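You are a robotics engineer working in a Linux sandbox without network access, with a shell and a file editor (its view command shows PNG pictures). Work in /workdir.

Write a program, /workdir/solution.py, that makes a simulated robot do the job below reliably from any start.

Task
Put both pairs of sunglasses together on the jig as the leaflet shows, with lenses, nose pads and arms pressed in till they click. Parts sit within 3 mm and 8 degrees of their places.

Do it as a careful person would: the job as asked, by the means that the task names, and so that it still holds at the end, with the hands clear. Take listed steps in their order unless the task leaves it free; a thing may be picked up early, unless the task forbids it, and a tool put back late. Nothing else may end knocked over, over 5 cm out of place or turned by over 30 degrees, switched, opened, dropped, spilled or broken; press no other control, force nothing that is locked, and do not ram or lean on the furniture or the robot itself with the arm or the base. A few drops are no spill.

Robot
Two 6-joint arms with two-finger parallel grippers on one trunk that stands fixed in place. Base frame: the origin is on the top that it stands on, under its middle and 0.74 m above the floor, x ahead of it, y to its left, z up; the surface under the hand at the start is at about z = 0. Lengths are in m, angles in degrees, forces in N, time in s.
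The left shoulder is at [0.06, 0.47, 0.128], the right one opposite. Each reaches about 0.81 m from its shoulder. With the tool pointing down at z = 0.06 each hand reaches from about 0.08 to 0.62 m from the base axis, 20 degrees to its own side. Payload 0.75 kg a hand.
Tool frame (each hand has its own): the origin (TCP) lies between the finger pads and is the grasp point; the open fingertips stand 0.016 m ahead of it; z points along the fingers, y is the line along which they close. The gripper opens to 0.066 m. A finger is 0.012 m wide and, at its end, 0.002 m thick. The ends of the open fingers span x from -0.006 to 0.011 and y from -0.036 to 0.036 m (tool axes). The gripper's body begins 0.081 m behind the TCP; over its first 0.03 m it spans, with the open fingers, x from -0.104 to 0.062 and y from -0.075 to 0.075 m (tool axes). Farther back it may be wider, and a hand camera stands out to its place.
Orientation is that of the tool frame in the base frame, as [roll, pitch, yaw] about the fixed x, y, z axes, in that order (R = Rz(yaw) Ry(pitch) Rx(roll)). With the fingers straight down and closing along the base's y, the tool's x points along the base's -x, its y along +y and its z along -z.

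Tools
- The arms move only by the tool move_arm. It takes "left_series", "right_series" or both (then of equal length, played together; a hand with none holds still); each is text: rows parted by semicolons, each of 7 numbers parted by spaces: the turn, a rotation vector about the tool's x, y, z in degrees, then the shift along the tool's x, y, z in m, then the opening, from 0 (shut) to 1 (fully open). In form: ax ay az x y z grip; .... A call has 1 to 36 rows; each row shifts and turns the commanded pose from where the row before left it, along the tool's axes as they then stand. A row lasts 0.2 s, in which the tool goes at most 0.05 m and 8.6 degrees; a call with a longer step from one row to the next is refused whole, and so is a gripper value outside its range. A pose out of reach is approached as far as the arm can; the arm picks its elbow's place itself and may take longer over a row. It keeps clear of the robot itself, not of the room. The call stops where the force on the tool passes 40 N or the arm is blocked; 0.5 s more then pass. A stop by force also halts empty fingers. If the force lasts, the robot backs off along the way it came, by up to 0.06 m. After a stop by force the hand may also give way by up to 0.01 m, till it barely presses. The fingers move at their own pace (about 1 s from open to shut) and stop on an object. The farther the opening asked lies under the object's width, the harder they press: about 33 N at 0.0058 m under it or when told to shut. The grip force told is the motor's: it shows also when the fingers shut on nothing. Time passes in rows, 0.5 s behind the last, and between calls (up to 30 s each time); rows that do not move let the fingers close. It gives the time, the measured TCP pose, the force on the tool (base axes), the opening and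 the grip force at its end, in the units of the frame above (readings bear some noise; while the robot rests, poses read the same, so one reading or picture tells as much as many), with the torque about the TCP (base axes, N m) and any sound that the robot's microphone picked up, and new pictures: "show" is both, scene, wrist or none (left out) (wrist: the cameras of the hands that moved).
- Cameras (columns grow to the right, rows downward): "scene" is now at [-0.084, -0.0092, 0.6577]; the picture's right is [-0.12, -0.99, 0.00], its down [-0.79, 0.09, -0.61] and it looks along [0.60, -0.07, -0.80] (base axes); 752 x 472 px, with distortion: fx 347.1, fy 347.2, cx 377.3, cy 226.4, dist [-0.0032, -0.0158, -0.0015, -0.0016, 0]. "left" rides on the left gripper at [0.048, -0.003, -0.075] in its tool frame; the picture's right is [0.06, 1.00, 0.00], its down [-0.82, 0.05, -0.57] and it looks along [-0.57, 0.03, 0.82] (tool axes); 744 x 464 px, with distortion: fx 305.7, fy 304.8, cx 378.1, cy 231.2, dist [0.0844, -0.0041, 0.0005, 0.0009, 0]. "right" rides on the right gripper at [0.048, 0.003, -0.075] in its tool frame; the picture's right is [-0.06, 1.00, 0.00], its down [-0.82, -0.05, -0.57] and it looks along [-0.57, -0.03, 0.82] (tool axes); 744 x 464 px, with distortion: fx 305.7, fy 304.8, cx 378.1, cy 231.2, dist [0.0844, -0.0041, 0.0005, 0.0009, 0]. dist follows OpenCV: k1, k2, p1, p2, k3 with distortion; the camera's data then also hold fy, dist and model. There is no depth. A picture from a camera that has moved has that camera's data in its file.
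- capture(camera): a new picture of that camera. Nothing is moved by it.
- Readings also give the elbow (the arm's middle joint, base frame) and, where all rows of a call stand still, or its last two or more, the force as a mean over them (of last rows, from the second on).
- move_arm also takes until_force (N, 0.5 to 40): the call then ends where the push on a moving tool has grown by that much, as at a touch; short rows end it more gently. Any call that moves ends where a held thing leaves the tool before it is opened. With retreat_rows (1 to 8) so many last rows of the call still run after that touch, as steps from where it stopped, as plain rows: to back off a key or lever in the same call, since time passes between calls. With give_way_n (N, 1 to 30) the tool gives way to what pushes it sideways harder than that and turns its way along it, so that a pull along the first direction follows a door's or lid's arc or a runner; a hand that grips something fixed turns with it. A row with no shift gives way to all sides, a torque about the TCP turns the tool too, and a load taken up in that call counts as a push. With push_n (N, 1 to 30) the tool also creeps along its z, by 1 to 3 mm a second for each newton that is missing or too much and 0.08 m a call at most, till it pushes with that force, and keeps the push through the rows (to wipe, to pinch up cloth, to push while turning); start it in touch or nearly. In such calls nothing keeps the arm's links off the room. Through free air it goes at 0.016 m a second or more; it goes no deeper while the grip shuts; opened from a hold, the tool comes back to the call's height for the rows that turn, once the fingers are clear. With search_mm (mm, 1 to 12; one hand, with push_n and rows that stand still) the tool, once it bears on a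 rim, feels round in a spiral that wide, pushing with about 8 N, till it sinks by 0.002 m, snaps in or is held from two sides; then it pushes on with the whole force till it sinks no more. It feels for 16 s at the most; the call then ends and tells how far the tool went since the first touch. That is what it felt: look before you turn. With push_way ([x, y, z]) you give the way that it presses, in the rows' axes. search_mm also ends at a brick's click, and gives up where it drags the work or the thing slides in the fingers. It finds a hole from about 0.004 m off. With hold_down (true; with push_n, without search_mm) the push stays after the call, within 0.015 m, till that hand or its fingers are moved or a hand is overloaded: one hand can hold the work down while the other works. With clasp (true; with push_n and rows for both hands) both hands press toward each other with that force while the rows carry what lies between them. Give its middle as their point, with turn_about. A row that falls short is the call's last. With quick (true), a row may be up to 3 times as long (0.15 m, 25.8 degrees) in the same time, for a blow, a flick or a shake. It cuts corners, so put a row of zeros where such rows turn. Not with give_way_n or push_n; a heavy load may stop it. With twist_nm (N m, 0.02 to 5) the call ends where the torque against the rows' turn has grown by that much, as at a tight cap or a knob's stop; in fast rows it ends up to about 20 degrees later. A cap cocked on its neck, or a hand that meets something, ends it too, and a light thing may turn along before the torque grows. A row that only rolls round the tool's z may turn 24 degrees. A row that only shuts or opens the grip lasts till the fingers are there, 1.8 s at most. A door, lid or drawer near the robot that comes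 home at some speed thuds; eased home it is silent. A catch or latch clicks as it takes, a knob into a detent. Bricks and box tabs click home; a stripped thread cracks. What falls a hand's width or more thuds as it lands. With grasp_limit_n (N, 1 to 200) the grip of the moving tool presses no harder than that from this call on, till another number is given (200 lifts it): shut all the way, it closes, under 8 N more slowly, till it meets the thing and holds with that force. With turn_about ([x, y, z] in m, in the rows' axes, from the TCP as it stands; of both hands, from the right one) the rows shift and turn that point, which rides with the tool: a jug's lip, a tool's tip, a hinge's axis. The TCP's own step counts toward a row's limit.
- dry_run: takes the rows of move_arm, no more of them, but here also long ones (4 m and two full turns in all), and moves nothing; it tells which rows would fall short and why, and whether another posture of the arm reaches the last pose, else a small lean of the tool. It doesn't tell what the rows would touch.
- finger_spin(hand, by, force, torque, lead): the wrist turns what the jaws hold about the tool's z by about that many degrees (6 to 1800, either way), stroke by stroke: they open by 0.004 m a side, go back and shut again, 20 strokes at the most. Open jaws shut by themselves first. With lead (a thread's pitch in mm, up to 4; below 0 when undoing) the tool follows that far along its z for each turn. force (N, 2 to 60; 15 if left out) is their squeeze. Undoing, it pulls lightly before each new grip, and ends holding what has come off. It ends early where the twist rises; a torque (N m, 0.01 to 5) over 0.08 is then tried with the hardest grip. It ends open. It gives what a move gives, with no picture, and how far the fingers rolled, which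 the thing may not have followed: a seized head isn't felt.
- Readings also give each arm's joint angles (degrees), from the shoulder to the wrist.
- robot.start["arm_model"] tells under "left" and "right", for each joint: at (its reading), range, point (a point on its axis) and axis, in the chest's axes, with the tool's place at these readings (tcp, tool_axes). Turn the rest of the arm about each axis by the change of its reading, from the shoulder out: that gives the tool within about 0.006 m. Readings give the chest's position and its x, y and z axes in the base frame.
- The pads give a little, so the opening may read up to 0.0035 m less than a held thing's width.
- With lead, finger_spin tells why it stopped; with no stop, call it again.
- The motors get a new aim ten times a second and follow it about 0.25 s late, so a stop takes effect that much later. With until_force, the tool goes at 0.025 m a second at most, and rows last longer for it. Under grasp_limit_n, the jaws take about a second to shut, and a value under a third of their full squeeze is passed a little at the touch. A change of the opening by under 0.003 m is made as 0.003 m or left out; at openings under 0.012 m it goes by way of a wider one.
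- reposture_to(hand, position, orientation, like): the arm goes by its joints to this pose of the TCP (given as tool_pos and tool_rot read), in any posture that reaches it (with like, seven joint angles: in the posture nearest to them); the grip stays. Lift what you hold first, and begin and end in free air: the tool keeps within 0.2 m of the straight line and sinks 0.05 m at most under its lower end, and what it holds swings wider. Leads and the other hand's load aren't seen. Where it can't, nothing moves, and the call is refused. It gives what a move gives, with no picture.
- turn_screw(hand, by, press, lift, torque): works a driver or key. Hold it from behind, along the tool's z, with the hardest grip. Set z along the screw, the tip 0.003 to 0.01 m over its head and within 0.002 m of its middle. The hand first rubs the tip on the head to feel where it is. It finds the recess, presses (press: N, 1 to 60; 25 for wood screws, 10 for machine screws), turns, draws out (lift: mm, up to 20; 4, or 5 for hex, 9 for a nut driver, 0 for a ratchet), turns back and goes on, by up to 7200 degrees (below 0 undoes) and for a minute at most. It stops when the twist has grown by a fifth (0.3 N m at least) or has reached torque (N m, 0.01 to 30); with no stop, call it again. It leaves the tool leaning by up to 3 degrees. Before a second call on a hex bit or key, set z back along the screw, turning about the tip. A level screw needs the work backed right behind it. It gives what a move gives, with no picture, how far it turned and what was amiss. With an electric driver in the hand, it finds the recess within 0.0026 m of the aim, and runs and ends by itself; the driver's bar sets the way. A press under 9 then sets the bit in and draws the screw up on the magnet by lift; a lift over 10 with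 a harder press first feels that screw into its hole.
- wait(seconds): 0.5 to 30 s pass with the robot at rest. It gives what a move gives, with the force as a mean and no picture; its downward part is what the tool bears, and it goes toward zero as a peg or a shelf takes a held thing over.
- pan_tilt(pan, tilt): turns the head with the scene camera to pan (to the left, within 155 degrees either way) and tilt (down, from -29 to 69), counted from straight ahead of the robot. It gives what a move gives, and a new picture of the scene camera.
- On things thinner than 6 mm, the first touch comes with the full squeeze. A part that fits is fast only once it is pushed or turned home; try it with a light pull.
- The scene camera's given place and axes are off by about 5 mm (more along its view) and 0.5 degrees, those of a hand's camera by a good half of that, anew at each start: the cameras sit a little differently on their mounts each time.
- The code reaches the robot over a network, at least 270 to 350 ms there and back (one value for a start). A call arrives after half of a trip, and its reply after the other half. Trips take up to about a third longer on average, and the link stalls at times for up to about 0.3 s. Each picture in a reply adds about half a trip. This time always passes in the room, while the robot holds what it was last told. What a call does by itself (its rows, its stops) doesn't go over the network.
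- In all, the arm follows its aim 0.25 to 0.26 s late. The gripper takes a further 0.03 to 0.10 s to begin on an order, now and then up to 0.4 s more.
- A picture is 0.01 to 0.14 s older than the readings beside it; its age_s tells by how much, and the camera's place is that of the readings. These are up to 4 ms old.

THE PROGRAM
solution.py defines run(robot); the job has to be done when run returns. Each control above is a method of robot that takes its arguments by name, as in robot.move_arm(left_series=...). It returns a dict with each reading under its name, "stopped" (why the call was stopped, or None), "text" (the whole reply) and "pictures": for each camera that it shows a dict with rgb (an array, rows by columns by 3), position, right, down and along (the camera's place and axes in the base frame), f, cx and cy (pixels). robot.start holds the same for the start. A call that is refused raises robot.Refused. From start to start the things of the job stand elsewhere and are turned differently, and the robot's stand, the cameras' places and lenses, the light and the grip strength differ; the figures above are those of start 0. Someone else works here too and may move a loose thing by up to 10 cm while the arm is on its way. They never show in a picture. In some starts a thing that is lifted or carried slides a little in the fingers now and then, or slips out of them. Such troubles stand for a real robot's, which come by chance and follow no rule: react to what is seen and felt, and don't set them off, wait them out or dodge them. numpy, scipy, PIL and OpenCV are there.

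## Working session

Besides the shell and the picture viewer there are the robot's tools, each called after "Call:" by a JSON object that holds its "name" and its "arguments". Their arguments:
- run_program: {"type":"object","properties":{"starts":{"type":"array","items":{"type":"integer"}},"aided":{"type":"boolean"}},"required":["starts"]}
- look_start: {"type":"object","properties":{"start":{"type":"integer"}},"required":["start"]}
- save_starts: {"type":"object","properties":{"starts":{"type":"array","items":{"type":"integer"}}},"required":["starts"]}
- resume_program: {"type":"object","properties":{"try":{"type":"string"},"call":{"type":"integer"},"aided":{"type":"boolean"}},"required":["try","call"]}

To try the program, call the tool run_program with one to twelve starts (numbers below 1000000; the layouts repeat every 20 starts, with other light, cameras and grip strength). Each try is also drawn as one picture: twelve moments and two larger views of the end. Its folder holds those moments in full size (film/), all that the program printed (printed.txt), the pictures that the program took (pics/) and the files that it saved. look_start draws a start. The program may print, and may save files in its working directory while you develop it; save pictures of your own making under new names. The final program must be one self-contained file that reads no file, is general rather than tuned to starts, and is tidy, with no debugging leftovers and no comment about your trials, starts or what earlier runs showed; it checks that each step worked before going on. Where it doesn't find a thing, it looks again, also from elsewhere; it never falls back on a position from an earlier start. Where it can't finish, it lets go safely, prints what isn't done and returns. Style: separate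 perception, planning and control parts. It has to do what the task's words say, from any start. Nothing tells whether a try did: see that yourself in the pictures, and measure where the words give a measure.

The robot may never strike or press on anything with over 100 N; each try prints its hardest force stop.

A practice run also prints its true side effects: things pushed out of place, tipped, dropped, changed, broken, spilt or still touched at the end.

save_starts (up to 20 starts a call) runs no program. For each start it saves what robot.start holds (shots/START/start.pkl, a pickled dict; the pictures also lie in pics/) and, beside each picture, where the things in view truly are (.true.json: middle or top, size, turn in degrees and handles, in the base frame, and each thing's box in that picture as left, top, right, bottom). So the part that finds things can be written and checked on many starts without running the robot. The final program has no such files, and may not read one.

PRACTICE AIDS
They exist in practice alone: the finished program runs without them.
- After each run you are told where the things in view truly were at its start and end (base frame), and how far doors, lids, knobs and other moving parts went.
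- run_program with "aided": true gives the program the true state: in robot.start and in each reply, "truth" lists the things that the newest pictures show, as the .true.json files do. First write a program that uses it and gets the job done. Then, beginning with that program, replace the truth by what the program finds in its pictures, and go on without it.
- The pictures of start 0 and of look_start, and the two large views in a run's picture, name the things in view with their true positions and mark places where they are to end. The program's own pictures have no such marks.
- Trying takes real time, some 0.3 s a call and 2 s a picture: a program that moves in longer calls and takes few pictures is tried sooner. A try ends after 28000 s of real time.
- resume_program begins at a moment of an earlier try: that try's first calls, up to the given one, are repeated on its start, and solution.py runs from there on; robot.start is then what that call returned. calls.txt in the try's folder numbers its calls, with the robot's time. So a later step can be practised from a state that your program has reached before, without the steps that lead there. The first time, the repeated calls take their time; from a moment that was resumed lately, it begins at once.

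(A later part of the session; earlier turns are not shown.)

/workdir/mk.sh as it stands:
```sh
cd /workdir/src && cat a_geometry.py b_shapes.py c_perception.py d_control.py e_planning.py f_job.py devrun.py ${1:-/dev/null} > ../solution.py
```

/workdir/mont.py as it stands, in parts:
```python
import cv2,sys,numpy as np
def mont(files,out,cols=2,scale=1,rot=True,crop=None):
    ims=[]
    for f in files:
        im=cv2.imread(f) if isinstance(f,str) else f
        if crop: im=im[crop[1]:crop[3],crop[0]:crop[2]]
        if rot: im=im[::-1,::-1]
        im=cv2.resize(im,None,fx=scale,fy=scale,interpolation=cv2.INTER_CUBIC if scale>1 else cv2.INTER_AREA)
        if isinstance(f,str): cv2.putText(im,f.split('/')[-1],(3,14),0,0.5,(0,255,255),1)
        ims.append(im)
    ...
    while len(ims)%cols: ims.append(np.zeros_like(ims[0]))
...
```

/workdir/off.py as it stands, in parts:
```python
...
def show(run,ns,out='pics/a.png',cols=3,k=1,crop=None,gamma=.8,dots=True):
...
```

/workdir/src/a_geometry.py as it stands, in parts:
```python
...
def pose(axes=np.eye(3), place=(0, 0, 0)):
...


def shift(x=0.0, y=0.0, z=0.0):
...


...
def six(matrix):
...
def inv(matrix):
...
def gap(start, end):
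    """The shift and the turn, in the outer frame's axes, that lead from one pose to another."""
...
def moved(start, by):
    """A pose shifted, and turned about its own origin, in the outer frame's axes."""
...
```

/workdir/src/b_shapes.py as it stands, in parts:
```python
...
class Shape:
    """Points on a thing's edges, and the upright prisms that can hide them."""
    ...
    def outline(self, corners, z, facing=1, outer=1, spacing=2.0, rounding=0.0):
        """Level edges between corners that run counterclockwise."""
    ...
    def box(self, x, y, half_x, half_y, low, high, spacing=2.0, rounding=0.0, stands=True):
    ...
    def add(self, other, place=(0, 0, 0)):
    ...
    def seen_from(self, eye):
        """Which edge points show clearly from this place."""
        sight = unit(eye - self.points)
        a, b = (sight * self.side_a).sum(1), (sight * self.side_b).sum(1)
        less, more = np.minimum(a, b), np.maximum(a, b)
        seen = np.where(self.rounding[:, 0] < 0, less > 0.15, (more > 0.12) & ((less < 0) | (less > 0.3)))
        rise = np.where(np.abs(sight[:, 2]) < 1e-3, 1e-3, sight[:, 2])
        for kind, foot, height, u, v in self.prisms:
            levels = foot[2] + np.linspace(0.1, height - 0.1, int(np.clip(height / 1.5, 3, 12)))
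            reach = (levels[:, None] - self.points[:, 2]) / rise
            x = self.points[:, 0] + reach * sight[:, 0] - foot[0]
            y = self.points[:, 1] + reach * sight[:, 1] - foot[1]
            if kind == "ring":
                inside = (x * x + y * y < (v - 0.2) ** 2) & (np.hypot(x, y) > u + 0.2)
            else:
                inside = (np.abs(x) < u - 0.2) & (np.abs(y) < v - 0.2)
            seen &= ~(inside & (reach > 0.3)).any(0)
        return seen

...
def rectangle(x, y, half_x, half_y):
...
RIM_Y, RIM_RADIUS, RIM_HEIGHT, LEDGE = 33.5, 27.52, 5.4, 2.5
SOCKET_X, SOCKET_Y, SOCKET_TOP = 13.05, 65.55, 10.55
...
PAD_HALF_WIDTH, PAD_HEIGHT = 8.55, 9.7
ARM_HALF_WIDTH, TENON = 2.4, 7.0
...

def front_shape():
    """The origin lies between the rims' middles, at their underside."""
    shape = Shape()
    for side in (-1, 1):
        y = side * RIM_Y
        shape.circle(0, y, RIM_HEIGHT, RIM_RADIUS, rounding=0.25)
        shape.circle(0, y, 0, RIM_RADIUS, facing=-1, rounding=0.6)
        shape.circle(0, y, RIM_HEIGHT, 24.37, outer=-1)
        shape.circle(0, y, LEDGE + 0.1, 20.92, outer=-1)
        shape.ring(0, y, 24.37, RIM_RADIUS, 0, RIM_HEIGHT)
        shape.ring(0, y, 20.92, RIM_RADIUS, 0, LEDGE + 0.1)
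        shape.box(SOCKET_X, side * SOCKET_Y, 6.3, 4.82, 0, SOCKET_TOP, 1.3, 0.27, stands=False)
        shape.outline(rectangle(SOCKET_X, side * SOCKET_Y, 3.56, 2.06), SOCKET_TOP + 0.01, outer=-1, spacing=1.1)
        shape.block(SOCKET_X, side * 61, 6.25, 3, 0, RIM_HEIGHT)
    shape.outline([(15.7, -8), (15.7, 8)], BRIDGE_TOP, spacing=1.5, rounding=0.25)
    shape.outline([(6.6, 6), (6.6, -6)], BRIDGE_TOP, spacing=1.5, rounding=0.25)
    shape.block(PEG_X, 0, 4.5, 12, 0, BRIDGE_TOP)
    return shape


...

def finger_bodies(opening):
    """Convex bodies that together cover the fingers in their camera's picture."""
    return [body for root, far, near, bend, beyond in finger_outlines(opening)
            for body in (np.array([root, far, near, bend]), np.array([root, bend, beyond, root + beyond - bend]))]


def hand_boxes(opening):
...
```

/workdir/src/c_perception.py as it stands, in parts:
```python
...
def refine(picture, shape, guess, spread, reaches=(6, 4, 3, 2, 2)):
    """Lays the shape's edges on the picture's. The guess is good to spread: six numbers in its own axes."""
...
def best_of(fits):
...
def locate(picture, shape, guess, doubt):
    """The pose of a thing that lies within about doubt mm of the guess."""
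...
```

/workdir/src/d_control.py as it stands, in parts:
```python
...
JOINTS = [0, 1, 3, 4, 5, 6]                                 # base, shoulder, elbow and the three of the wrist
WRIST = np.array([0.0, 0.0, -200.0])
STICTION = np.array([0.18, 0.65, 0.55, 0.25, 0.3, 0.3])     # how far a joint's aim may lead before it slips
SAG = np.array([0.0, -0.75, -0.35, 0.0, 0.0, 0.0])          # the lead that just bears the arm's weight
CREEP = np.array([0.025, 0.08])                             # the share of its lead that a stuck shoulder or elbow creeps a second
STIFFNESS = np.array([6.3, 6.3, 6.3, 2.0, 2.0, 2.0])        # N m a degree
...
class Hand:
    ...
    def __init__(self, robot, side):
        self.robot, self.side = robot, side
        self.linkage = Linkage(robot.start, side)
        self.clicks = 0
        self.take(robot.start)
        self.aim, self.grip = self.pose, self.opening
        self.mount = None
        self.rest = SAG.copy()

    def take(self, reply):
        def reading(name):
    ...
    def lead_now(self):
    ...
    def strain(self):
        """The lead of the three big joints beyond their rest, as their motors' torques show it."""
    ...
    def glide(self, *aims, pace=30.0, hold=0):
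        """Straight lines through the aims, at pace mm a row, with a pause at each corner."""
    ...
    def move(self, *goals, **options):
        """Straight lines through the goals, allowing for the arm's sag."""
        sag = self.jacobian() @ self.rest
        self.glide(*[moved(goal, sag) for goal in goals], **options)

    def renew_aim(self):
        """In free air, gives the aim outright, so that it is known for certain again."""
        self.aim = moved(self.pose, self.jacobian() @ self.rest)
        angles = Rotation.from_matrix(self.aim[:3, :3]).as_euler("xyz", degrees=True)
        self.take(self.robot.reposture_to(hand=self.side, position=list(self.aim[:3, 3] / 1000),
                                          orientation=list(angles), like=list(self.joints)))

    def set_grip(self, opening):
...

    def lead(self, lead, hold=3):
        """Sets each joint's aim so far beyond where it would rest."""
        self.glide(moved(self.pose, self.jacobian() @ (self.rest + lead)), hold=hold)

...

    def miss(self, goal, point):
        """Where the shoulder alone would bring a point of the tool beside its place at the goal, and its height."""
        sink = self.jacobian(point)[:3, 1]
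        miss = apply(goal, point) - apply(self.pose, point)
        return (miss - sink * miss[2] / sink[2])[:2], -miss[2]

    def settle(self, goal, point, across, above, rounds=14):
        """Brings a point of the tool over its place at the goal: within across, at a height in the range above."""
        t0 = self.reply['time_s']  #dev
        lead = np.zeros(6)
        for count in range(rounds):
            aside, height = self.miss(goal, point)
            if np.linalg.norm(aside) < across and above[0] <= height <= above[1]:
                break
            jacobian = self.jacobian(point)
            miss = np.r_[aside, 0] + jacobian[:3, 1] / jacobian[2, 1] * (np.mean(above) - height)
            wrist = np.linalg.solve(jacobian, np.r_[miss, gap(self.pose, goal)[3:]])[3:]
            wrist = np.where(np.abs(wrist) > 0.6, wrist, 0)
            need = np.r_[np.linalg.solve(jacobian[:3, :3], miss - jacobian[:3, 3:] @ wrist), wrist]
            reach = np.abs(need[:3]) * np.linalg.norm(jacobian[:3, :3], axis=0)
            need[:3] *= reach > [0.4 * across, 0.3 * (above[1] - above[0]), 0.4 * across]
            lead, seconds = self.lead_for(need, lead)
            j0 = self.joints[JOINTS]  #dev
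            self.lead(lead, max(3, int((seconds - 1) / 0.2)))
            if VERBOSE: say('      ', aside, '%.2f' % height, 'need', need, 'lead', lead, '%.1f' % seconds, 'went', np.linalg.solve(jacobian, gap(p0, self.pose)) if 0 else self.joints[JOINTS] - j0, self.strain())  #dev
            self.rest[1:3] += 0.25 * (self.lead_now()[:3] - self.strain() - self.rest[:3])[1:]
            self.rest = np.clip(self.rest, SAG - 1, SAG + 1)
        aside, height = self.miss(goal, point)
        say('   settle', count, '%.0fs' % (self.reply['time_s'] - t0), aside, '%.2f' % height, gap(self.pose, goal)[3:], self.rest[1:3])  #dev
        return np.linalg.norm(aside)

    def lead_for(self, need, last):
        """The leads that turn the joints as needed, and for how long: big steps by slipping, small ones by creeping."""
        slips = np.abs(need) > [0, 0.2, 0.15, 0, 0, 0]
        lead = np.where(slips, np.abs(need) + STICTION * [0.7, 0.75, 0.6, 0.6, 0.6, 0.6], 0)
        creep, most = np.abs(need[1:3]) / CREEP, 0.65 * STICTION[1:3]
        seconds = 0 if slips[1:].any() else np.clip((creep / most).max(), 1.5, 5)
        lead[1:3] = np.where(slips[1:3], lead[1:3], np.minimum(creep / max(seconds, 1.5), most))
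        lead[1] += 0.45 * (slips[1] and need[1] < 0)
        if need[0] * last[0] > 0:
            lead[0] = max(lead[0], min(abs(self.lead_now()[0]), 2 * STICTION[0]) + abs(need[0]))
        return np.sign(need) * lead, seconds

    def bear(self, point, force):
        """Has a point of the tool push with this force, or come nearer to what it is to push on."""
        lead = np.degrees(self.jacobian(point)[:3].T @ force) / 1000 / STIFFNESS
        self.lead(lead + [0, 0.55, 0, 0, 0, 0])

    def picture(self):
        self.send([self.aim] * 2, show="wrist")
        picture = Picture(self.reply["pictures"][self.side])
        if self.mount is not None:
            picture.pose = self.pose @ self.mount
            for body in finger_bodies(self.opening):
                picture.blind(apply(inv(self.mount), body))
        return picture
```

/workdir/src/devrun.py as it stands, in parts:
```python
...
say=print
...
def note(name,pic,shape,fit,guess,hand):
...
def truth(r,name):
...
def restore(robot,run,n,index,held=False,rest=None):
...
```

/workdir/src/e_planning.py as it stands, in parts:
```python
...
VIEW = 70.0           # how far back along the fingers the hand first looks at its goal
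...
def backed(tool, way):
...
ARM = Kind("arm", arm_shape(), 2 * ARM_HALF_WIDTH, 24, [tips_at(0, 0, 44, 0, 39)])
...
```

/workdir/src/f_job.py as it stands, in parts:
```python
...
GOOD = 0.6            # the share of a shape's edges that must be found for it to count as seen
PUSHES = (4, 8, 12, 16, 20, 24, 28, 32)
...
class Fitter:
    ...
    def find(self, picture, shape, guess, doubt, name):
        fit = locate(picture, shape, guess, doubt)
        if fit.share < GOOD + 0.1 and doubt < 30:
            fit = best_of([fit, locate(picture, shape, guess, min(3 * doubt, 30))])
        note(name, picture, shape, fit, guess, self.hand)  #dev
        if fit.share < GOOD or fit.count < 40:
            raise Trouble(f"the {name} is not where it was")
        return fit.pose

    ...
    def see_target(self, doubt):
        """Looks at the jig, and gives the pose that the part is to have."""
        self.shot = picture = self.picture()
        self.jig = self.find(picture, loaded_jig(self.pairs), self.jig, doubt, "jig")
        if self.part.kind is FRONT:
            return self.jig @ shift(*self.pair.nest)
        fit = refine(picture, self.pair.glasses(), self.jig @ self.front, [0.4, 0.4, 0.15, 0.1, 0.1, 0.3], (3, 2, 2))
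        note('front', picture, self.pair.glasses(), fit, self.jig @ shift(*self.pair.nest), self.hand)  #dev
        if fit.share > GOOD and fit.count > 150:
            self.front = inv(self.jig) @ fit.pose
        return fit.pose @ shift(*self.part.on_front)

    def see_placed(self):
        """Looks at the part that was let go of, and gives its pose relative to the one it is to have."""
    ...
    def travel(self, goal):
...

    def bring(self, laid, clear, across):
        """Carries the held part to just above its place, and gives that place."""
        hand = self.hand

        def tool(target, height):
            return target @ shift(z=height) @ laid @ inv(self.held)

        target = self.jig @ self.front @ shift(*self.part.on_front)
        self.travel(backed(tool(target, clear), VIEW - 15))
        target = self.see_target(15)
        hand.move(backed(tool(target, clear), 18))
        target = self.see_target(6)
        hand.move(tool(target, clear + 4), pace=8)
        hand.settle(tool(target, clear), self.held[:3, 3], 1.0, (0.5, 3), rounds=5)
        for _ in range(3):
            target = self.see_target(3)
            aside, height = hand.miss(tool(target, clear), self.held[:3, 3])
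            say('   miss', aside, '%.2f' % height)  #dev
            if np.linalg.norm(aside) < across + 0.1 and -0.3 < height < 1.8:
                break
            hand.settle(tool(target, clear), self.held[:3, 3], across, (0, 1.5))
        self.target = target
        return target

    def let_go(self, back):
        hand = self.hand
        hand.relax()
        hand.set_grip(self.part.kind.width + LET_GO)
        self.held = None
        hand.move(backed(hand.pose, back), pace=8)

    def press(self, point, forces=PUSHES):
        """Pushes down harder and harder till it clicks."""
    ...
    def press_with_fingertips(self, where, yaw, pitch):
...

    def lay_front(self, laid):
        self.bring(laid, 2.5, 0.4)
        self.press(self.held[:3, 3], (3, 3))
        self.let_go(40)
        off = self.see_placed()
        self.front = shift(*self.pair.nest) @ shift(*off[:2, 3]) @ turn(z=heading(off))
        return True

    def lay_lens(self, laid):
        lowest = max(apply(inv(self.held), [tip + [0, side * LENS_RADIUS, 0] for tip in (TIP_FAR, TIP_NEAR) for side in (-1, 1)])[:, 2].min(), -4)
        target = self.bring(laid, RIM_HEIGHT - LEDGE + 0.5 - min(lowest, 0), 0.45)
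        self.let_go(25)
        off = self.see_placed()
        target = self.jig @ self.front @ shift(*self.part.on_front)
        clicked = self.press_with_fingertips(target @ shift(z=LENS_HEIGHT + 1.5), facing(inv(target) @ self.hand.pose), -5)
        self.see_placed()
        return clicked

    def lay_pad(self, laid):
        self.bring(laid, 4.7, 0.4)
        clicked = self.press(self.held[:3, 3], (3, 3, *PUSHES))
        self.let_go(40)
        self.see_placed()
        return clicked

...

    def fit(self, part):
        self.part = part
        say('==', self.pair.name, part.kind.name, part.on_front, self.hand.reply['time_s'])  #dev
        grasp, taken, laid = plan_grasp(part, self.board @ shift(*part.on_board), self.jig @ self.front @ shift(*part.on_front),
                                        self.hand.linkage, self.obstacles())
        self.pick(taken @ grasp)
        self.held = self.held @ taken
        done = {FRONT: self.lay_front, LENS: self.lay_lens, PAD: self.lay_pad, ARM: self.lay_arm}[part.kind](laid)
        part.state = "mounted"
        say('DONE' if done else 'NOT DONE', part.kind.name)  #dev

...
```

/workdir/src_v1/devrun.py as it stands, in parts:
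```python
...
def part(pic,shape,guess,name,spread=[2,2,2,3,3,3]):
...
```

View /workdir/pics/a.png

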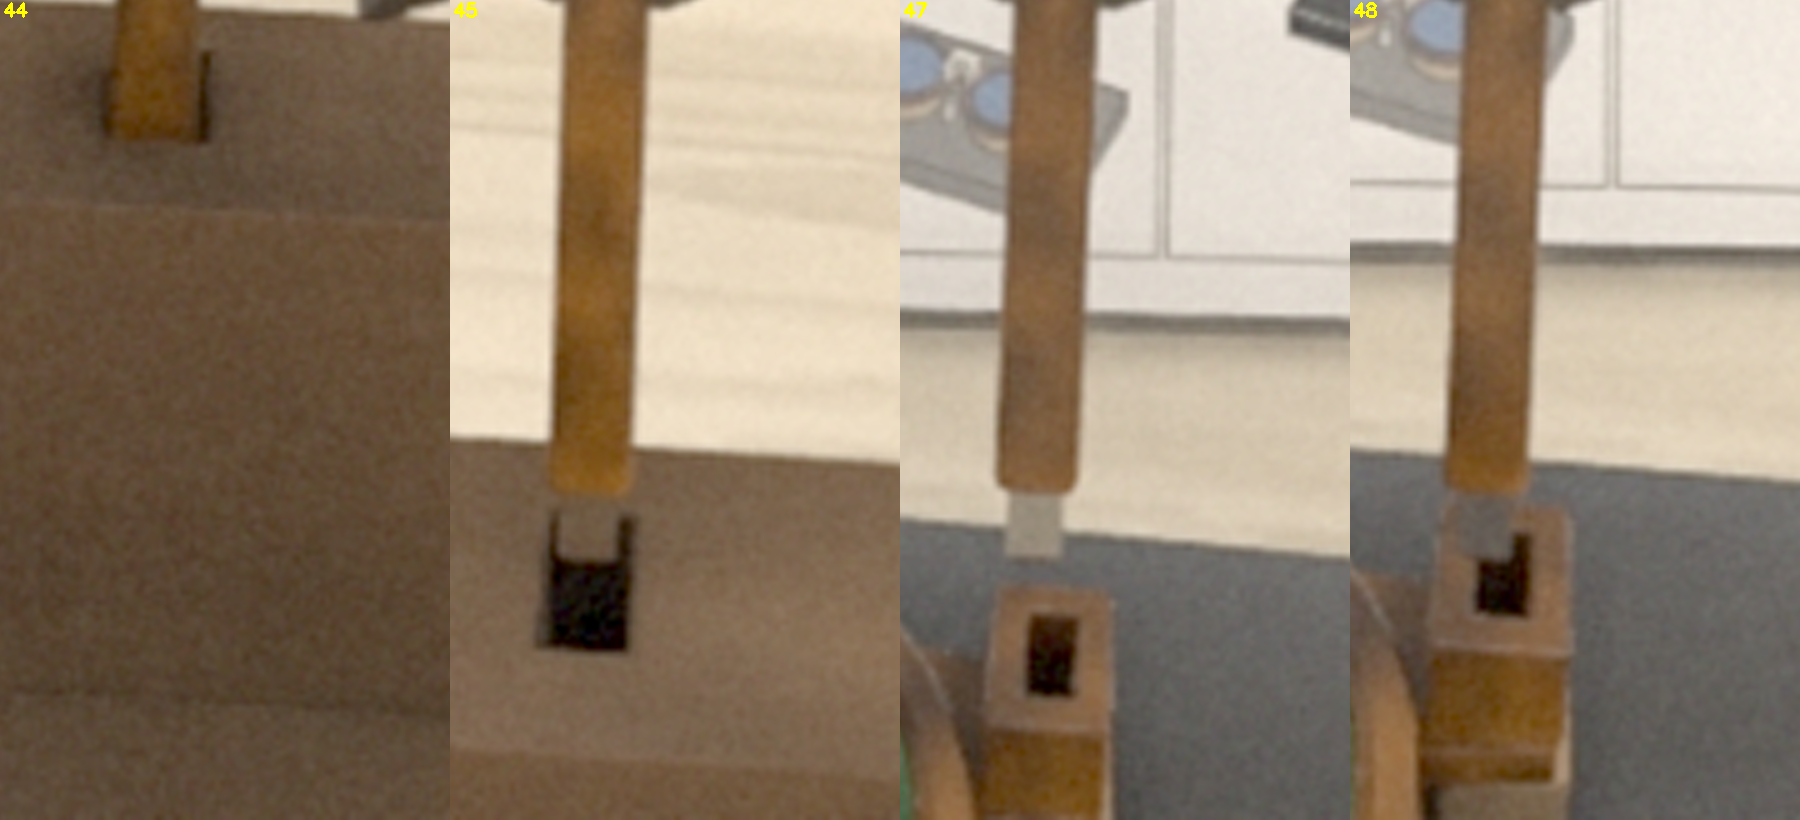

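```bash
cd /workdir/src; python - <<'EOF'
s=open('b_shapes.py').read()
s=s.replace("(more > 0.12) & ((less < 0) | (less > 0.3)))","(more > 0.01) & ((less < 0) | (less > 0.3)))")
s=s.replace("""        shape.box(SOCKET_X, side * SOCKET_Y, 6.3, 4.82, 0, SOCKET_TOP, 1.3, 0.27, stands=False)
        shape.outline(rectangle(SOCKET_X, side * SOCKET_Y, 3.56, 2.06), SOCKET_TOP + 0.01, outer=-1, spacing=1.1)
""","""        shape.add(socket_shape(), (SOCKET_X, side * SOCKET_Y, SOCKET_TOP - TENON))
""")
s=s.replace('''def front_shape():''','''def socket_shape():
    """The origin is where the tip of an arm's tenon is to be."""
    shape = Shape()
    shape.box(0, 0, 6.3, 4.82, TENON - SOCKET_TOP, TENON, 1.3, 0.27, stands=False)
    shape.outline(rectangle(0, 0, 3.56, 2.06), TENON + 0.01, outer=-1, spacing=1.1)
    return shape


def front_shape():''')
s=s.replace("\n\n\n\n\ndef finger_bodies","\n\n\ndef finger_bodies")
open('b_shapes.py','w').write(s)

s=open('d_control.py').read()
a=s.index("    def lead(self, lead, hold=3):");b=s.index("    def miss(self")
s=s[:a]+'''    def lead(self, lead, wrist=(0, 0, 0), hold=3):
        """Sets the big joints' aims so far beyond where they would rest, and turns the wrist's aims by so much."""
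        lead = np.r_[self.rest[:3] + lead, self.lead_now()[3:] + wrist]
        self.glide(moved(self.pose, self.jacobian() @ lead), hold=hold)

    def relax(self):
        self.bear(np.zeros(3), np.zeros(3), hold=0)

'''+s[b:]
a=s.index("    def settle(self");b=s.index("    def picture(self")
s=s[:a]+'''    def settle(self, goal, point, across, above, rounds=14):
        """Brings a point of the tool over its place at the goal: within across, at a height in the range above."""
        t0 = self.reply['time_s']  #dev
        lead = np.zeros(3)
        for count in range(rounds):
            aside, height = self.miss(goal, point)
            if np.linalg.norm(aside) < across and above[0] <= height <= above[1]:
                break
            jacobian = self.jacobian(point)
            miss = np.r_[aside, 0] + jacobian[:3, 1] / jacobian[2, 1] * (np.mean(above) - height)
            wrist = np.linalg.solve(jacobian, np.r_[miss, gap(self.pose, goal)[3:]])[3:]
            wrist = np.where(np.abs(wrist) > (0.7 if count == 0 else 1.3), wrist, 0)
            need = np.linalg.solve(jacobian[:3, :3], miss - jacobian[:3, 3:] @ wrist)
            reach = np.abs(need) * np.linalg.norm(jacobian[:3, :3], axis=0)
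            need *= reach > [0.4 * across, 0.3 * (above[1] - above[0]), 0.4 * across]
            lead, seconds = self.lead_for(need, lead)
            j0 = self.joints[JOINTS]  #dev
            self.lead(lead, wrist, max(3, int((seconds - 1) / 0.2)))
            if VERBOSE: say('      ', aside, '%.2f' % height, 'need', need, wrist, 'lead', lead, '%.1f' % seconds, 'went', self.joints[JOINTS] - j0, self.strain())  #dev
            self.rest[1:3] += 0.25 * (self.lead_now()[:3] - self.strain() - self.rest[:3])[1:]
            self.rest = np.clip(self.rest, SAG - 1, SAG + 1)
        aside, height = self.miss(goal, point)
        say('   settle', count, '%.0fs' % (self.reply['time_s'] - t0), aside, '%.2f' % height, gap(self.pose, goal)[3:], self.rest[1:3])  #dev
        return np.linalg.norm(aside)

    def lead_for(self, need, last):
        """The leads that turn the joints as needed, and for how long: big steps by slipping, small ones by creeping."""
        slips = np.abs(need) > [0, 0.2, 0.15]
        lead = np.where(slips, np.abs(need) + STICTION * [0.7, 0.75, 0.6], 0)
        creep, most = np.abs(need[1:]) / CREEP, 0.65 * STICTION[1:]
        seconds = 0 if slips[1:].any() else np.clip((creep / most).max(), 1.5, 5)
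        lead[1:] = np.where(slips[1:], lead[1:], np.minimum(creep / max(seconds, 1.5), most))
        lead[1] += 0.45 * (slips[1] and need[1] < 0)
        if need[0] * last[0] > 0:
            lead[0] = max(lead[0], min(abs(self.lead_now()[0]), 2 * STICTION[0]) + abs(need[0]))
        return np.sign(need) * lead, seconds

    def bear(self, point, force, hold=3):
        """Has a point of the tool push with this force, or come nearer to what it is to push on."""
        lead = np.degrees(self.jacobian(point)[:3].T @ force) / 1000 / STIFFNESS
        wrist, self.braced = lead[3:] - self.braced, lead[3:]
        self.lead(lead[:3] + [0, 0.55 * np.any(force), 0], wrist, hold)

'''+s[b:]
s=s.replace("STICTION = np.array([0.18, 0.65, 0.55, 0.25, 0.3, 0.3])     #","STICTION = np.array([0.18, 0.65, 0.55])                     #")
s=s.replace("""        self.rest = SAG.copy()
""","""        self.rest = SAG.copy()
        self.braced = np.zeros(3)       # the wrist's lead against a push
""")
s=s.replace("""        sag = self.jacobian() @ self.rest
""","""        sag, self.braced = self.jacobian() @ self.rest, np.zeros(3)
""")
s=s.replace("""        self.aim = moved(self.pose, self.jacobian() @ self.rest)
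        angles = Rotation.from_matrix(self.aim[:3, :3]).as_euler("xyz", degrees=True)
        self.take(self.robot.reposture_to(hand=self.side, position=list(self.aim[:3, 3] / 1000),
                                          orientation=list(angles), like=list(self.joints)))
""","""        for lift in (0, 5, 15, 30):
            aim = shift(z=lift) @ moved(self.pose, self.jacobian() @ self.rest)
            angles = Rotation.from_matrix(aim[:3, :3]).as_euler("xyz", degrees=True)
            try:
                self.take(self.robot.reposture_to(hand=self.side, position=list(aim[:3, 3] / 1000),
                                                  orientation=list(angles), like=list(self.joints)))
            except self.robot.Refused:
                say('refused')  #dev
                continue
            self.aim = aim
            return
""")
open('d_control.py','w').write(s)

s=open('f_job.py').read()
s=s.replace("""        fit = locate(picture, shape, guess, doubt)
        if fit.share < GOOD + 0.1 and doubt < 30:
            fit = best_of([fit, locate(picture, shape, guess, min(3 * doubt, 30))])
""","""        fit = refine(picture, shape, guess, [2, 2, 2, 0.5, 0.5, 0.5]) if doubt <= 3 else locate(picture, shape, guess, doubt)
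        if fit.share < GOOD + 0.05 and doubt < 30:
            fit = best_of([fit, locate(picture, shape, guess, min(3 * doubt, 30))])
""")
s=s.replace("""        return fit.pose @ shift(*self.part.on_front)

""","""        target = fit.pose @ shift(*self.part.on_front)
        if self.part.kind is ARM and doubt <= 3:
            fit = refine(picture, socket_shape(), target, [0.4, 0.4, 0.2, 0.02, 0.02, 0.05], (3, 2, 2))
            note('socket', picture, socket_shape(), fit, target, self.hand)  #dev
            if fit.share > GOOD:
                return fit.pose
        return target

""")
a=s.index("    def bring(self");b=s.index("    def let_go(self")
s=s[:a]+'''    def over(self, target, height):
        """The tool's pose that has the held part so high over its place."""
        return target @ shift(z=height) @ self.laid @ inv(self.held)

    def bring(self, clear):
        """Carries the held part nearly to its place."""
        hand = self.hand
        views = [shift(-50, 0, 22), shift(-15, 0, 10)] if self.part.kind is ARM else None
        target = self.jig @ self.front @ shift(*self.part.on_front)
        self.travel(self.over(target @ views[0], clear) if views else backed(self.over(target, clear), VIEW - 15))
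        target = self.see_target(15)
        hand.move(self.over(target @ views[1], clear) if views else backed(self.over(target, clear), 18))
        target = self.see_target(6)
        hand.move(self.over(target, clear + 4), pace=8)
        hand.settle(self.over(target, clear), self.held[:3, 3], 1.0, (0.5, 3), rounds=5)

    def hover(self, clear, across, aside=pose()):
        """Gets the held part just over its place, and gives that place."""
        hand = self.hand
        for _ in range(3):
            self.target = target = self.see_target(3)
            miss, height = hand.miss(self.over(target @ aside, clear), self.held[:3, 3])
            say('   miss', miss, '%.2f' % height)  #dev
            if np.linalg.norm(miss) < across + 0.1 and -0.3 < height < 1.8:
                break
            before = hand.pose
            if hand.settle(self.over(target @ aside, clear), self.held[:3, 3], across, (0, 1.5)) < across \\
                    and np.linalg.norm(gap(before, hand.pose)[:3]) < 3:
                break
        return target

    def lower(self, clear, sunk, across):
        """Lets the held part down onto its peg or into its socket; says whether it went in."""
        hand = self.hand
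        for x in (0, 0, 0.8, -0.8, 1.4, -1.4):
            self.hover(clear, across, shift(x))
            heights = [np.inf] * 2
            while len(heights) < 12:
                self.press(self.held[:3, 3], (3,))
                heights.append((inv(self.target) @ hand.pose @ self.held)[2, 3])
                if heights[-3] - heights[-1] < 0.25:
                    break
            self.target = self.see_target(3)
            off = inv(self.target) @ hand.pose @ self.held
            say('   rel', six(off))  #dev
            if off[2, 3] < sunk:
                return True
            hand.relax()
            hand.settle(self.over(self.target, clear + 0.7), self.held[:3, 3], 1.5, (0, 2), rounds=5)
        return False

'''+s[b:]
s=s.replace("""    def lay_front(self, laid):
        self.bring(laid, 2.5, 0.4)
""","""    def lay_front(self):
        self.bring(2.5)
        self.hover(2.5, 0.4)
""")
s=s.replace("""    def lay_lens(self, laid):""","""    def lay_lens(self):""")
s=s.replace("""        target = self.bring(laid, RIM_HEIGHT - LEDGE + 0.5 - min(lowest, 0), 0.45)
""","""        clear = RIM_HEIGHT - LEDGE + 0.5 - min(lowest, 0)
        self.bring(clear)
        self.hover(clear, 0.45)
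""")
a=s.index("    def lay_pad(self");b=s.index("    def fit(self")
s=s[:a]+'''    def lay_pad(self):
        self.bring(5.5)
        self.lower(5.5, 2.8, 0.4)
        clicked = self.press(self.held[:3, 3], PUSHES[:6])
        self.let_go(25)
        self.see_placed()
        if not clicked:
            clicked = self.press_with_fingertips(self.target @ shift(z=PAD_HEIGHT + 2), 0, 5)
            self.see_placed()
        return clicked

    def lay_arm(self):
        self.bring(TENON + 1)
        self.lower(TENON + 1, 4.5, 0.3)
        clicked = self.press(self.held[:3, 3])
        self.let_go(50)
        self.see_placed()
        return clicked

'''+s[b:]
s=s.replace("grasp, taken, laid = plan_grasp","grasp, taken, self.laid = plan_grasp").replace("[part.kind](laid)","[part.kind]()")
open('f_job.py','w').write(s)
EOF
cat > exp.py <<'EOF'
VERBOSE=1
def run(robot):
    F=restore(robot,'026',41,4,False,[-.8,-.3]);h=F.hand;h.grip=40
    for p in F.pair.parts[4:]:
        F.fit(p);say(truth(h.reply,'tortoiseshell sunglasses arm'))
EOF
cd ..; sh mk.sh exp.py
```

```text
(no output)
```

Call:
{"name": "resume_program", "arguments": {"try": "027_start0", "call": 251, "aided": true}}

```text
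start 0: the program crashed; ended at 573 s after 39 calls; force stops 0; side effects: tortoise arm1 is still touched; picture: runs/031_start0/film.png
truly, at the start (base frame, m): tortoiseshell sunglasses front middle [0.232, 0.282, 0.026], turned -88.0 degrees; coral sunglasses front middle [0.239, -0.307, 0.026], turned -98.0 degrees; green lens middle [0.293, 0.334, 0.023], turned -88.0 degrees; green lens middle [0.297, 0.234, 0.023], turned -88.0 degrees; orange nose pad middle [0.294, 0.284, 0.025], turned -88.0 degrees; tortoiseshell sunglasses arm middle [0.338, 0.32, 0.08], turned -88.0 degrees; tortoiseshell sunglasses arm middle [0.34, 0.25, 0.08], turned -88.0 degrees; blue lens middle [0.308, -0.266, 0.023], turned -98.0 degrees; blue lens middle [0.294, -0.365, 0.023], turned -98.0 degrees; white nose pad middle [0.301, -0.316, 0.025], turned -98.0 degrees; coral sunglasses arm middle [0.35, -0.288, 0.08], turned -98.0 degrees; coral sunglasses arm middle [0.34, -0.357, 0.08], turned -98.0 degrees; sunglasses jig middle [0.35, 0.0, 0.018], turned -90.0 degrees; tortoiseshell parts board middle [0.287, 0.284, 0.022], turned -88.0 degrees; leaflet middle [0.556, -0.084, 0.133], turned -85.0 degrees; coral parts board middle [0.293, -0.315, 0.022], turned -98.0 degrees
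truly, at the end (base frame, m): tortoiseshell sunglasses front middle [0.35, 0.086, 0.036], turned -91.0 degrees; coral sunglasses front middle [0.239, -0.307, 0.026], turned -98.0 degrees; green lens middle [0.35, 0.119, 0.035], turned 75.0 degrees; green lens middle [0.349, 0.052, 0.035], turned 103.0 degrees; orange nose pad middle [0.355, 0.086, 0.041], turned -92.0 degrees; tortoiseshell sunglasses arm middle [0.347, 0.019, 0.104], turned -89.0 degrees; blue lens middle [0.308, -0.266, 0.023], turned -98.0 degrees; blue lens middle [0.294, -0.365, 0.023], turned -98.0 degrees; white nose pad middle [0.301, -0.316, 0.025], turned -98.0 degrees; coral sunglasses arm middle [0.35, -0.288, 0.08], turned -98.0 degrees; coral sunglasses arm middle [0.34, -0.357, 0.08], turned -98.0 degrees; sunglasses jig middle [0.35, 0.0, 0.018], turned -90.0 degrees; leaflet middle [0.556, -0.084, 0.133], turned -85.0 degrees; coral parts board middle [0.293, -0.315, 0.022], turned -98.0 degrees; tortoiseshell parts board middle [0.283, 0.288, 0.022], turned -88.0 degrees
ead [ 0.   -1.3   0.36] 0.0 went [ 0.   0.   0.   0.   0.  -0.2] [ 0.07 -1.26  0.17]
       [-0.27  0.05] -0.84 need [ 0.   -0.31  0.  ] [0. 0. 0.] lead [ 0.   -1.25  0.  ] 0.0 went [ 0.  -0.1  0.   0.   0.   0.4] [ 0.01 -1.21  0.18]
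   settle 4 8s [-0.34  0.28] -0.45 [-0.19 -0.38 -0.16] [-0.7  -0.41]
    7 held   0.91  75 [-0.15  0.07  0.08  0.09  0.11 -0.02]
    7 jig    0.71 341 [ 0.2  -0.44 -0.53  0.32  0.58  0.35]
    7 front  0.74 257 [-0.17 -0.13  0.07 -0.32  0.14 -0.13]
    7 socket 0.67  40 [-0.08  0.18 -0.   -0.   -0.    0.  ]
   miss [ 0.42 -0.33] 0.36
       [ 0.42 -0.33] 0.36 need [-0.03  0.   -0.11] [0. 0. 0.] lead [-0.16  0.   -0.36] 4.0 went [ 0.   0.   0.  -0.1 -0.2  0.2] [ 0.03  0.21 -0.31]
       [-0.04  0.47] 0.97 need [-0.01 -0.    0.09] [0. 0. 0.] lead [-0.15  0.    0.36] 3.2 went [ 0.   0.   0.   0.   0.  -0.1] [-0.1   0.05  0.44]
   settle 2 8s [-0.16  0.08] 0.57 [0.05 0.36 0.26] [-0.74 -0.48]
   push 3 [-0.54  0.74  4.12] [-0.67  2.81  1.41] [ 0.56 -0.07 -0.13]
   push 3 [-0.97  0.42  0.7 ] [-0.69  2.25  1.61] [ 0.64  0.12 -0.06]
   push 3 [-0.75  0.22  0.37] [-1.73  3.18  4.2 ] [ 0.78 -0.18 -0.23]
   push 3 [-0.76  0.31  0.37] [-1.52  4.04  4.84] [ 0.86 -0.18 -0.16]
   push 3 [-0.75  0.29  0.37] [-1.32  3.8   5.07] [ 0.86 -0.18 -0.26]
    8 held   0.90  75 [-0.17 -0.05  0.08 -0.04  0.11 -0.01]
    8 jig    0.55 289 [-0.86  0.2   0.68 -0.45  0.06 -0.94]
Traceback (most recent call last):
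  File "solution.py", line 1220, in run
    F.fit(p);say(truth(h.reply,'tortoiseshell sunglasses arm'))
    ~~~~~^^^
  File "solution.py", line 1154, in fit
    done = {FRONT: self.lay_front, LENS: self.lay_lens, PAD: self.lay_pad, ARM: self.lay_arm}[part.kind]()
  File "solution.py", line 1141, in lay_arm
    self.lower(TENON + 1, 4.5, 0.3)
    ~~~~~~~~~~^^^^^^^^^^^^^^^^^^^^^
  File "solution.py", line 1067, in lower
    self.target = self.see_target(3)
                  ~~~~~~~~~~~~~~~^^^
  File "solution.py", line 962, in see_target
    self.jig = self.find(picture, loaded_jig(self.pairs), self.jig, doubt, "jig")
               ~~~~~~~~~^^^^^^^^^^^^^^^^^^^^^^^^^^^^^^^^^^^^^^^^^^^^^^^^^^^^^^^^^
  File "solution.py", line 944, in find
    raise Trouble(f"the {name} is not where it was")
<run_path>.Trouble: the jig is not where it was
```

```bash
cd /workdir; cat runs/031_start0/printed.txt | tr -s ' ' | cut -c1-170 | head -150
```

```text
== tortoiseshell arm [ 13.05 -65.55 3.55] 496.0
 plan [14.11 0. 0. 0. ]
 1 board 0.86 284 [ 1.76 5.15 2.57 -0.49 -0.22 0.03]
 1 part 0.88 87 [ 0.14 -0.07 -0. -0.3 0.49 1.07]
 2 board 0.88 262 [-1.35 -0.9 -0.52 0. 0.15 -0.03]
 2 part 0.99 97 [ 0.12 -0.12 0. -0.15 0.58 0.37]
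 [ 3.31 -0.09] 6.55 need [-0.17 1.43 -0.23] [-1.15 0. 0. ] lead [-0.3 1.91 -0.56] 0.0 went [-0.1 1.1 0. -1.7 -0.1 0.8] [-0.17 0.51 -0.34]
 [-0.07 0.03] 2.30 need [0. 0.24 0. ] [0. 0. 0.] lead [0. 0.73 0. ] 0.0 went [ 0. 0.2 -0.1 -0.1 0.1 -0.1] [0.01 0.4 0.01]
 settle 2 3s [-0.63 -0.73] 1.59 [-0.65 0.36 0.41] [-0.69 -0.33]
 3 board 0.83 175 [-0.14 -0.89 -0.03 0.06 -0.2 -0.09]
 3 part 0.95 35 [-0.01 0.08 0. 0.04 0. -0.02]
 [-1.59 -1.61] 1.37 need [0.61 0.15 0.4 ] [-1.18 0. 1.79] lead [0.74 0.42 0.73] 0.0 went [ 0.4 0. 0.1 -0.3 0. 0.6] [0.08 0.3 0.52]
 [0.05 0.37] 1.39 need [-0.04 0.19 0.03] [0. 0. 0.] lead [-0.17 0.42 0.08] 5.0 went [ 0. 0. 0.2 -0.7 0. 0.8] [-0.12 0.02 0.09]
 [-0.75 -0.4 ] 1.13 need [0.14 0.11 0.07] [0. 0. 0.] lead [0.27 0.42 0.18] 5.0 went [ 0. 0.1 0.1 0.2 -0.1 -0.2] [0.06 0.22 0.11]
 [-0.28 -0.65] 0.72 need [ 0.1 0.13 -0.03] [0. 0. 0.] lead [ 0.35 0.42 -0.08] 5.0 went [ 0.2 0.1 -0.1 0.2 0.1 -0.1] [ 0.06 0.25 -0.35]
 [0.6 0.74] 0.09 need [-0.15 0. -0. ] [0. 0. 0.] lead [-0.28 0. 0. ] 1.5 went [ 0. 0. 0. -0.6 0. 0.6] [-0.07 -0.11 0.42]
 [-0.45 0.81] 0.54 need [-0. -0.06 0.16] [0. 0. 0.] lead [ 0. -0.42 0.49] 0.0 went [0. 0. 0.1 0. 0. 0. ] [ 0.1 -0.51 0.46]
 settle 6 20s [0.11 0.15] 0.03 [-0.3 0.1 0.07] [-0.46 -0.4 ]
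 grip 4.1000000000000005 [ 0.53 -0.12 -0.2 -0.15 -0. 0.17]
 4 held 0.88 72 [ 0.62 0.4 0.38 0.33 1.17 -0.17]
 5 held 0.89 73 [-0.07 0.1 0.09 0.17 0.24 -0.06]
 5 jig 0.72 680 [ 2.78 -0.58 4.34 -0.11 -0.68 0.35]
 5 front 0.78 469 [-0.01 0.04 -0. -0.06 -0.1 -0.09]
 6 held 0.91 75 [-0.16 0.1 0.08 0.09 0.29 -0.1 ]
 6 jig 0.73 491 [-0.84 0.02 -0.48 -0.09 0.08 -0.13]
 6 front 0.71 346 [-0.23 -0.09 0.14 -0.11 -0.05 -0.15]
 [ 4.85 -2.4 ] 1.13 need [-0.42 0.58 -1.05] [0. 0. 0.] lead [-0.54 1.07 -1.38] 0.0 went [-0.2 0.9 -0.9 -0.2 -0.2 0. ] [-0.2 1.04 -0.36]
 [2.08 1.24] -1.86 need [-0.26 -0.37 -0. ] [0. 0. 0.] lead [-0.62 -1.31 0. ] 0.0 went [-0.4 0. 0. -0.1 -0.3 0. ] [-0.12 -1.08 0.22]
 [-1.28 0.57] -1.35 need [ 0.11 -0.5 0.27] [0. 0. 0.] lead [ 0.24 -1.44 0.6 ] 0.0 went [ 0.1 -0.1 0.1 0.1 0.1 -0.3] [ 0.09 -1.38 0.07]
 [-0.29 0.18] -1.14 need [ 0. -0.36 0.07] [0. 0. 0.] lead [ 0. -1.3 0.36] 0.0 went [ 0. 0. 0. 0. 0. -0.2] [ 0.07 -1.26 0.17]
 [-0.27 0.05] -0.84 need [ 0. -0.31 0. ] [0. 0. 0.] lead [ 0. -1.25 0. ] 0.0 went [ 0. -0.1 0. 0. 0. 0.4] [ 0.01 -1.21 0.18]
 settle 4 8s [-0.34 0.28] -0.45 [-0.19 -0.38 -0.16] [-0.7 -0.41]
 7 held 0.91 75 [-0.15 0.07 0.08 0.09 0.11 -0.02]
 7 jig 0.71 341 [ 0.2 -0.44 -0.53 0.32 0.58 0.35]
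 7 front 0.74 257 [-0.17 -0.13 0.07 -0.32 0.14 -0.13]
 7 socket 0.67 40 [-0.08 0.18 -0. -0. -0. 0. ]
 miss [ 0.42 -0.33] 0.36
 [ 0.42 -0.33] 0.36 need [-0.03 0. -0.11] [0. 0. 0.] lead [-0.16 0. -0.36] 4.0 went [ 0. 0. 0. -0.1 -0.2 0.2] [ 0.03 0.21 -0.31]
 [-0.04 0.47] 0.97 need [-0.01 -0. 0.09] [0. 0. 0.] lead [-0.15 0. 0.36] 3.2 went [ 0. 0. 0. 0. 0. -0.1] [-0.1 0.05 0.44]
 settle 2 8s [-0.16 0.08] 0.57 [0.05 0.36 0.26] [-0.74 -0.48]
 push 3 [-0.54 0.74 4.12] [-0.67 2.81 1.41] [ 0.56 -0.07 -0.13]
 push 3 [-0.97 0.42 0.7 ] [-0.69 2.25 1.61] [ 0.64 0.12 -0.06]
 push 3 [-0.75 0.22 0.37] [-1.73 3.18 4.2 ] [ 0.78 -0.18 -0.23]
 push 3 [-0.76 0.31 0.37] [-1.52 4.04 4.84] [ 0.86 -0.18 -0.16]
 push 3 [-0.75 0.29 0.37] [-1.32 3.8 5.07] [ 0.86 -0.18 -0.26]
 8 held 0.90 75 [-0.17 -0.05 0.08 -0.04 0.11 -0.01]
 8 jig 0.55 289 [-0.86 0.2 0.68 -0.45 0.06 -0.94]
Traceback (most recent call last):
 File "solution.py", line 1220, in run
 F.fit(p);say(truth(h.reply,'tortoiseshell sunglasses arm'))
 ~~~~~^^^
 File "solution.py", line 1154, in fit
 done = {FRONT: self.lay_front, LENS: self.lay_lens, PAD: self.lay_pad, ARM: self.lay_arm}[part.kind]()
 File "solution.py", line 1141, in lay_arm
 self.lower(TENON + 1, 4.5, 0.3)
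 ~~~~~~~~~~^^^^^^^^^^^^^^^^^^^^^
 File "solution.py", line 1067, in lower
 self.target = self.see_target(3)
 ~~~~~~~~~~~~~~~^^^
 File "solution.py", line 962, in see_target
 self.jig = self.find(picture, loaded_jig(self.pairs), self.jig, doubt, "jig")
 ~~~~~~~~~^^^^^^^^^^^^^^^^^^^^^^^^^^^^^^^^^^^^^^^^^^^^^^^^^^^^^^^^^
 File "solution.py", line 944, in find
 raise Trouble(f"the {name} is not where it was")
<run_path>.Trouble: the jig is not where it was
```

```bash
cd /workdir; ls runs | tail -3; python -c "
from off import *
show('031',[5,6,7,8],cols=1,k=2.4,crop=(0,330,744,464),gamma=.7)
"
```

```text
029_start0
030_start0
031_start0
```

View /workdir/pics/a.png

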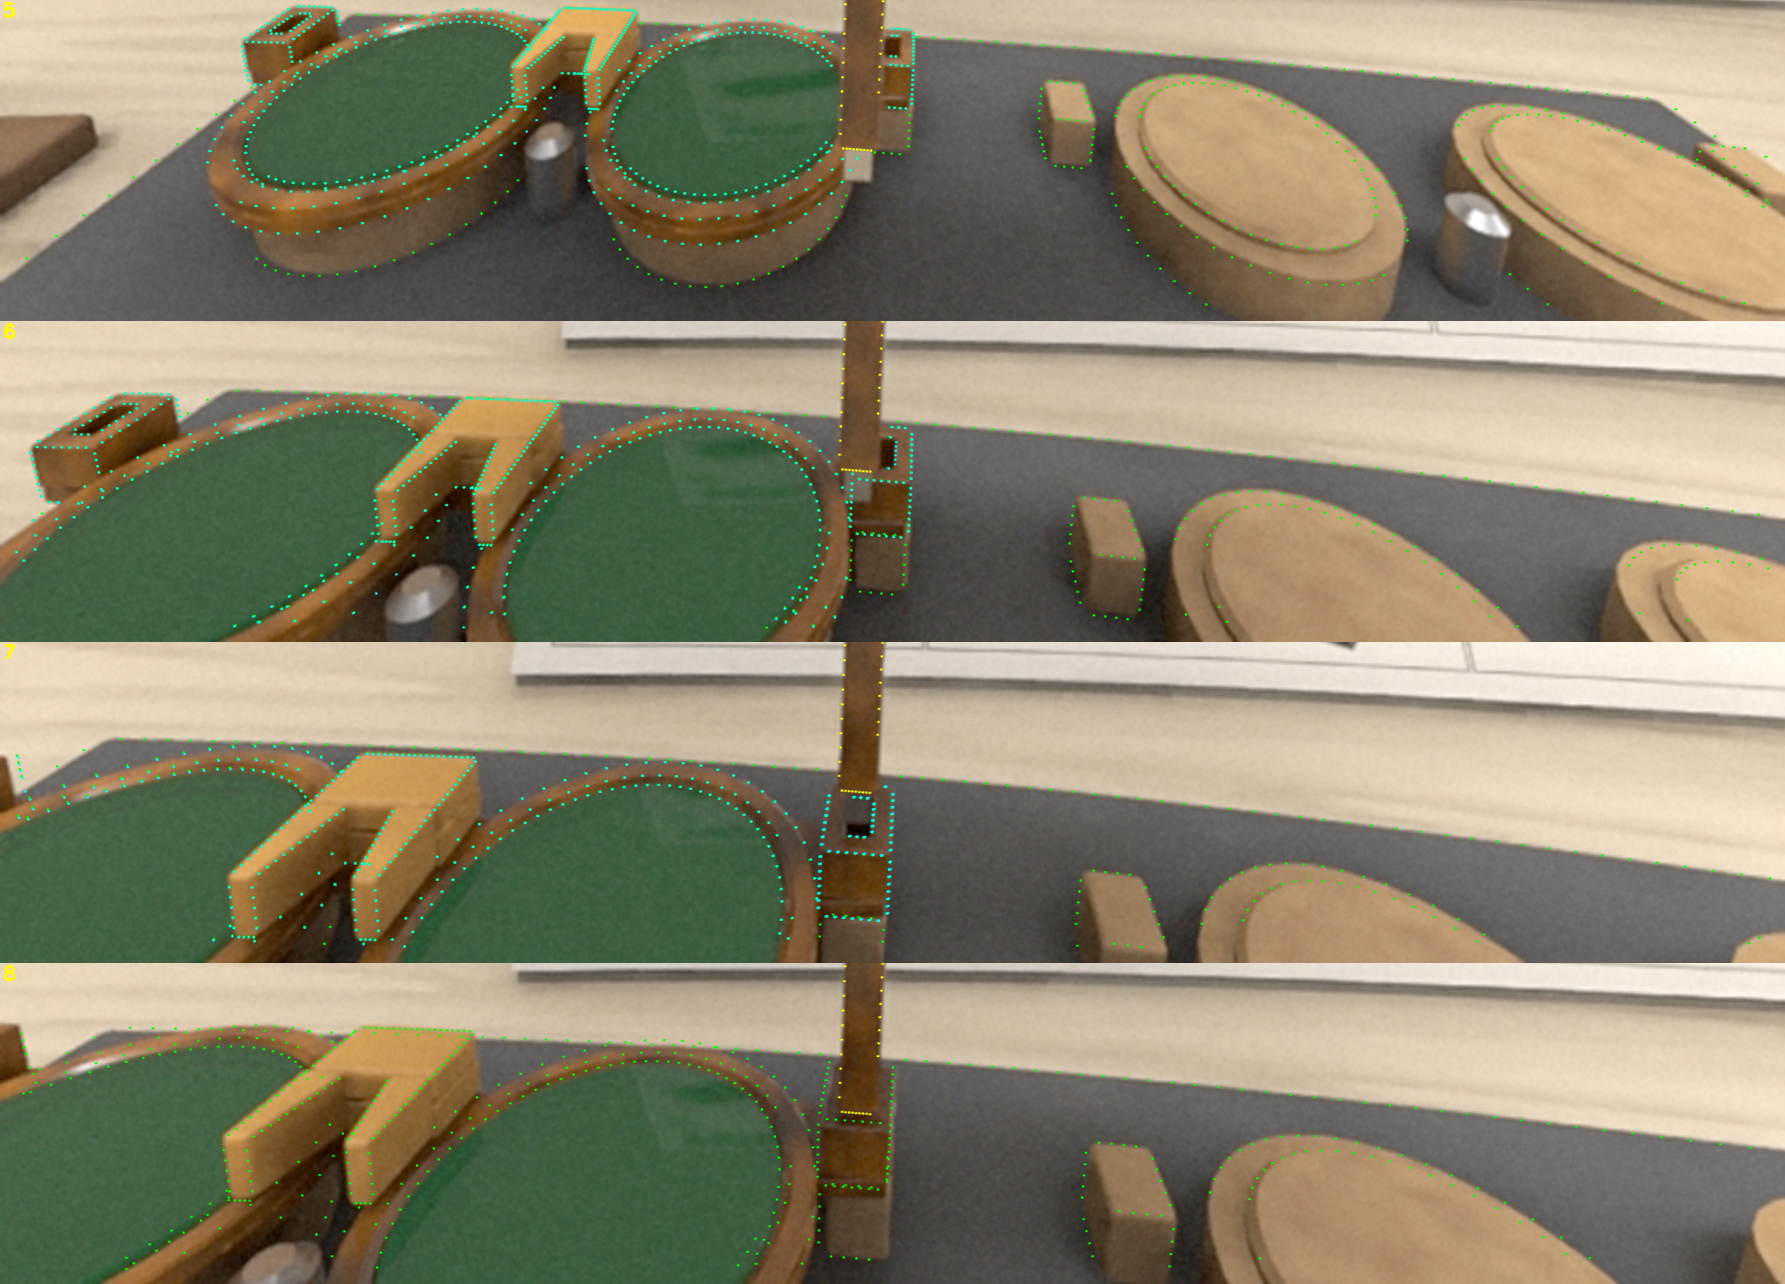

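```bash
cd /workdir/src; python - <<'EOF'
s=open('f_job.py').read()
s=s.replace("""        if fit.share < GOOD + 0.05 and doubt < 30:
""","""        least = GOOD - 0.15 * (doubt <= 3)
        if fit.share < least + 0.05 and doubt < 30:
""").replace("if fit.share < GOOD or fit.count < 40:","if fit.share < least or fit.count < 40:")
s=s.replace("""            self.target = self.see_target(3)
            off = inv(self.target) @ hand.pose @ self.held
""","""            if heights[-1] < sunk:
                return True
            self.target = self.see_target(3)
            off = inv(self.target) @ hand.pose @ self.held
""")
s=s.replace("if heights[-3] - heights[-1] < 0.25:","if heights[-1] < sunk - 0.5 or heights[-3] - heights[-1] < 0.25:")
open('f_job.py','w').write(s)
EOF
sed -i 's/^VERBOSE=1/VERBOSE=0/' exp.py; cd ..; sh mk.sh exp.py
```

```text
(no output)
```

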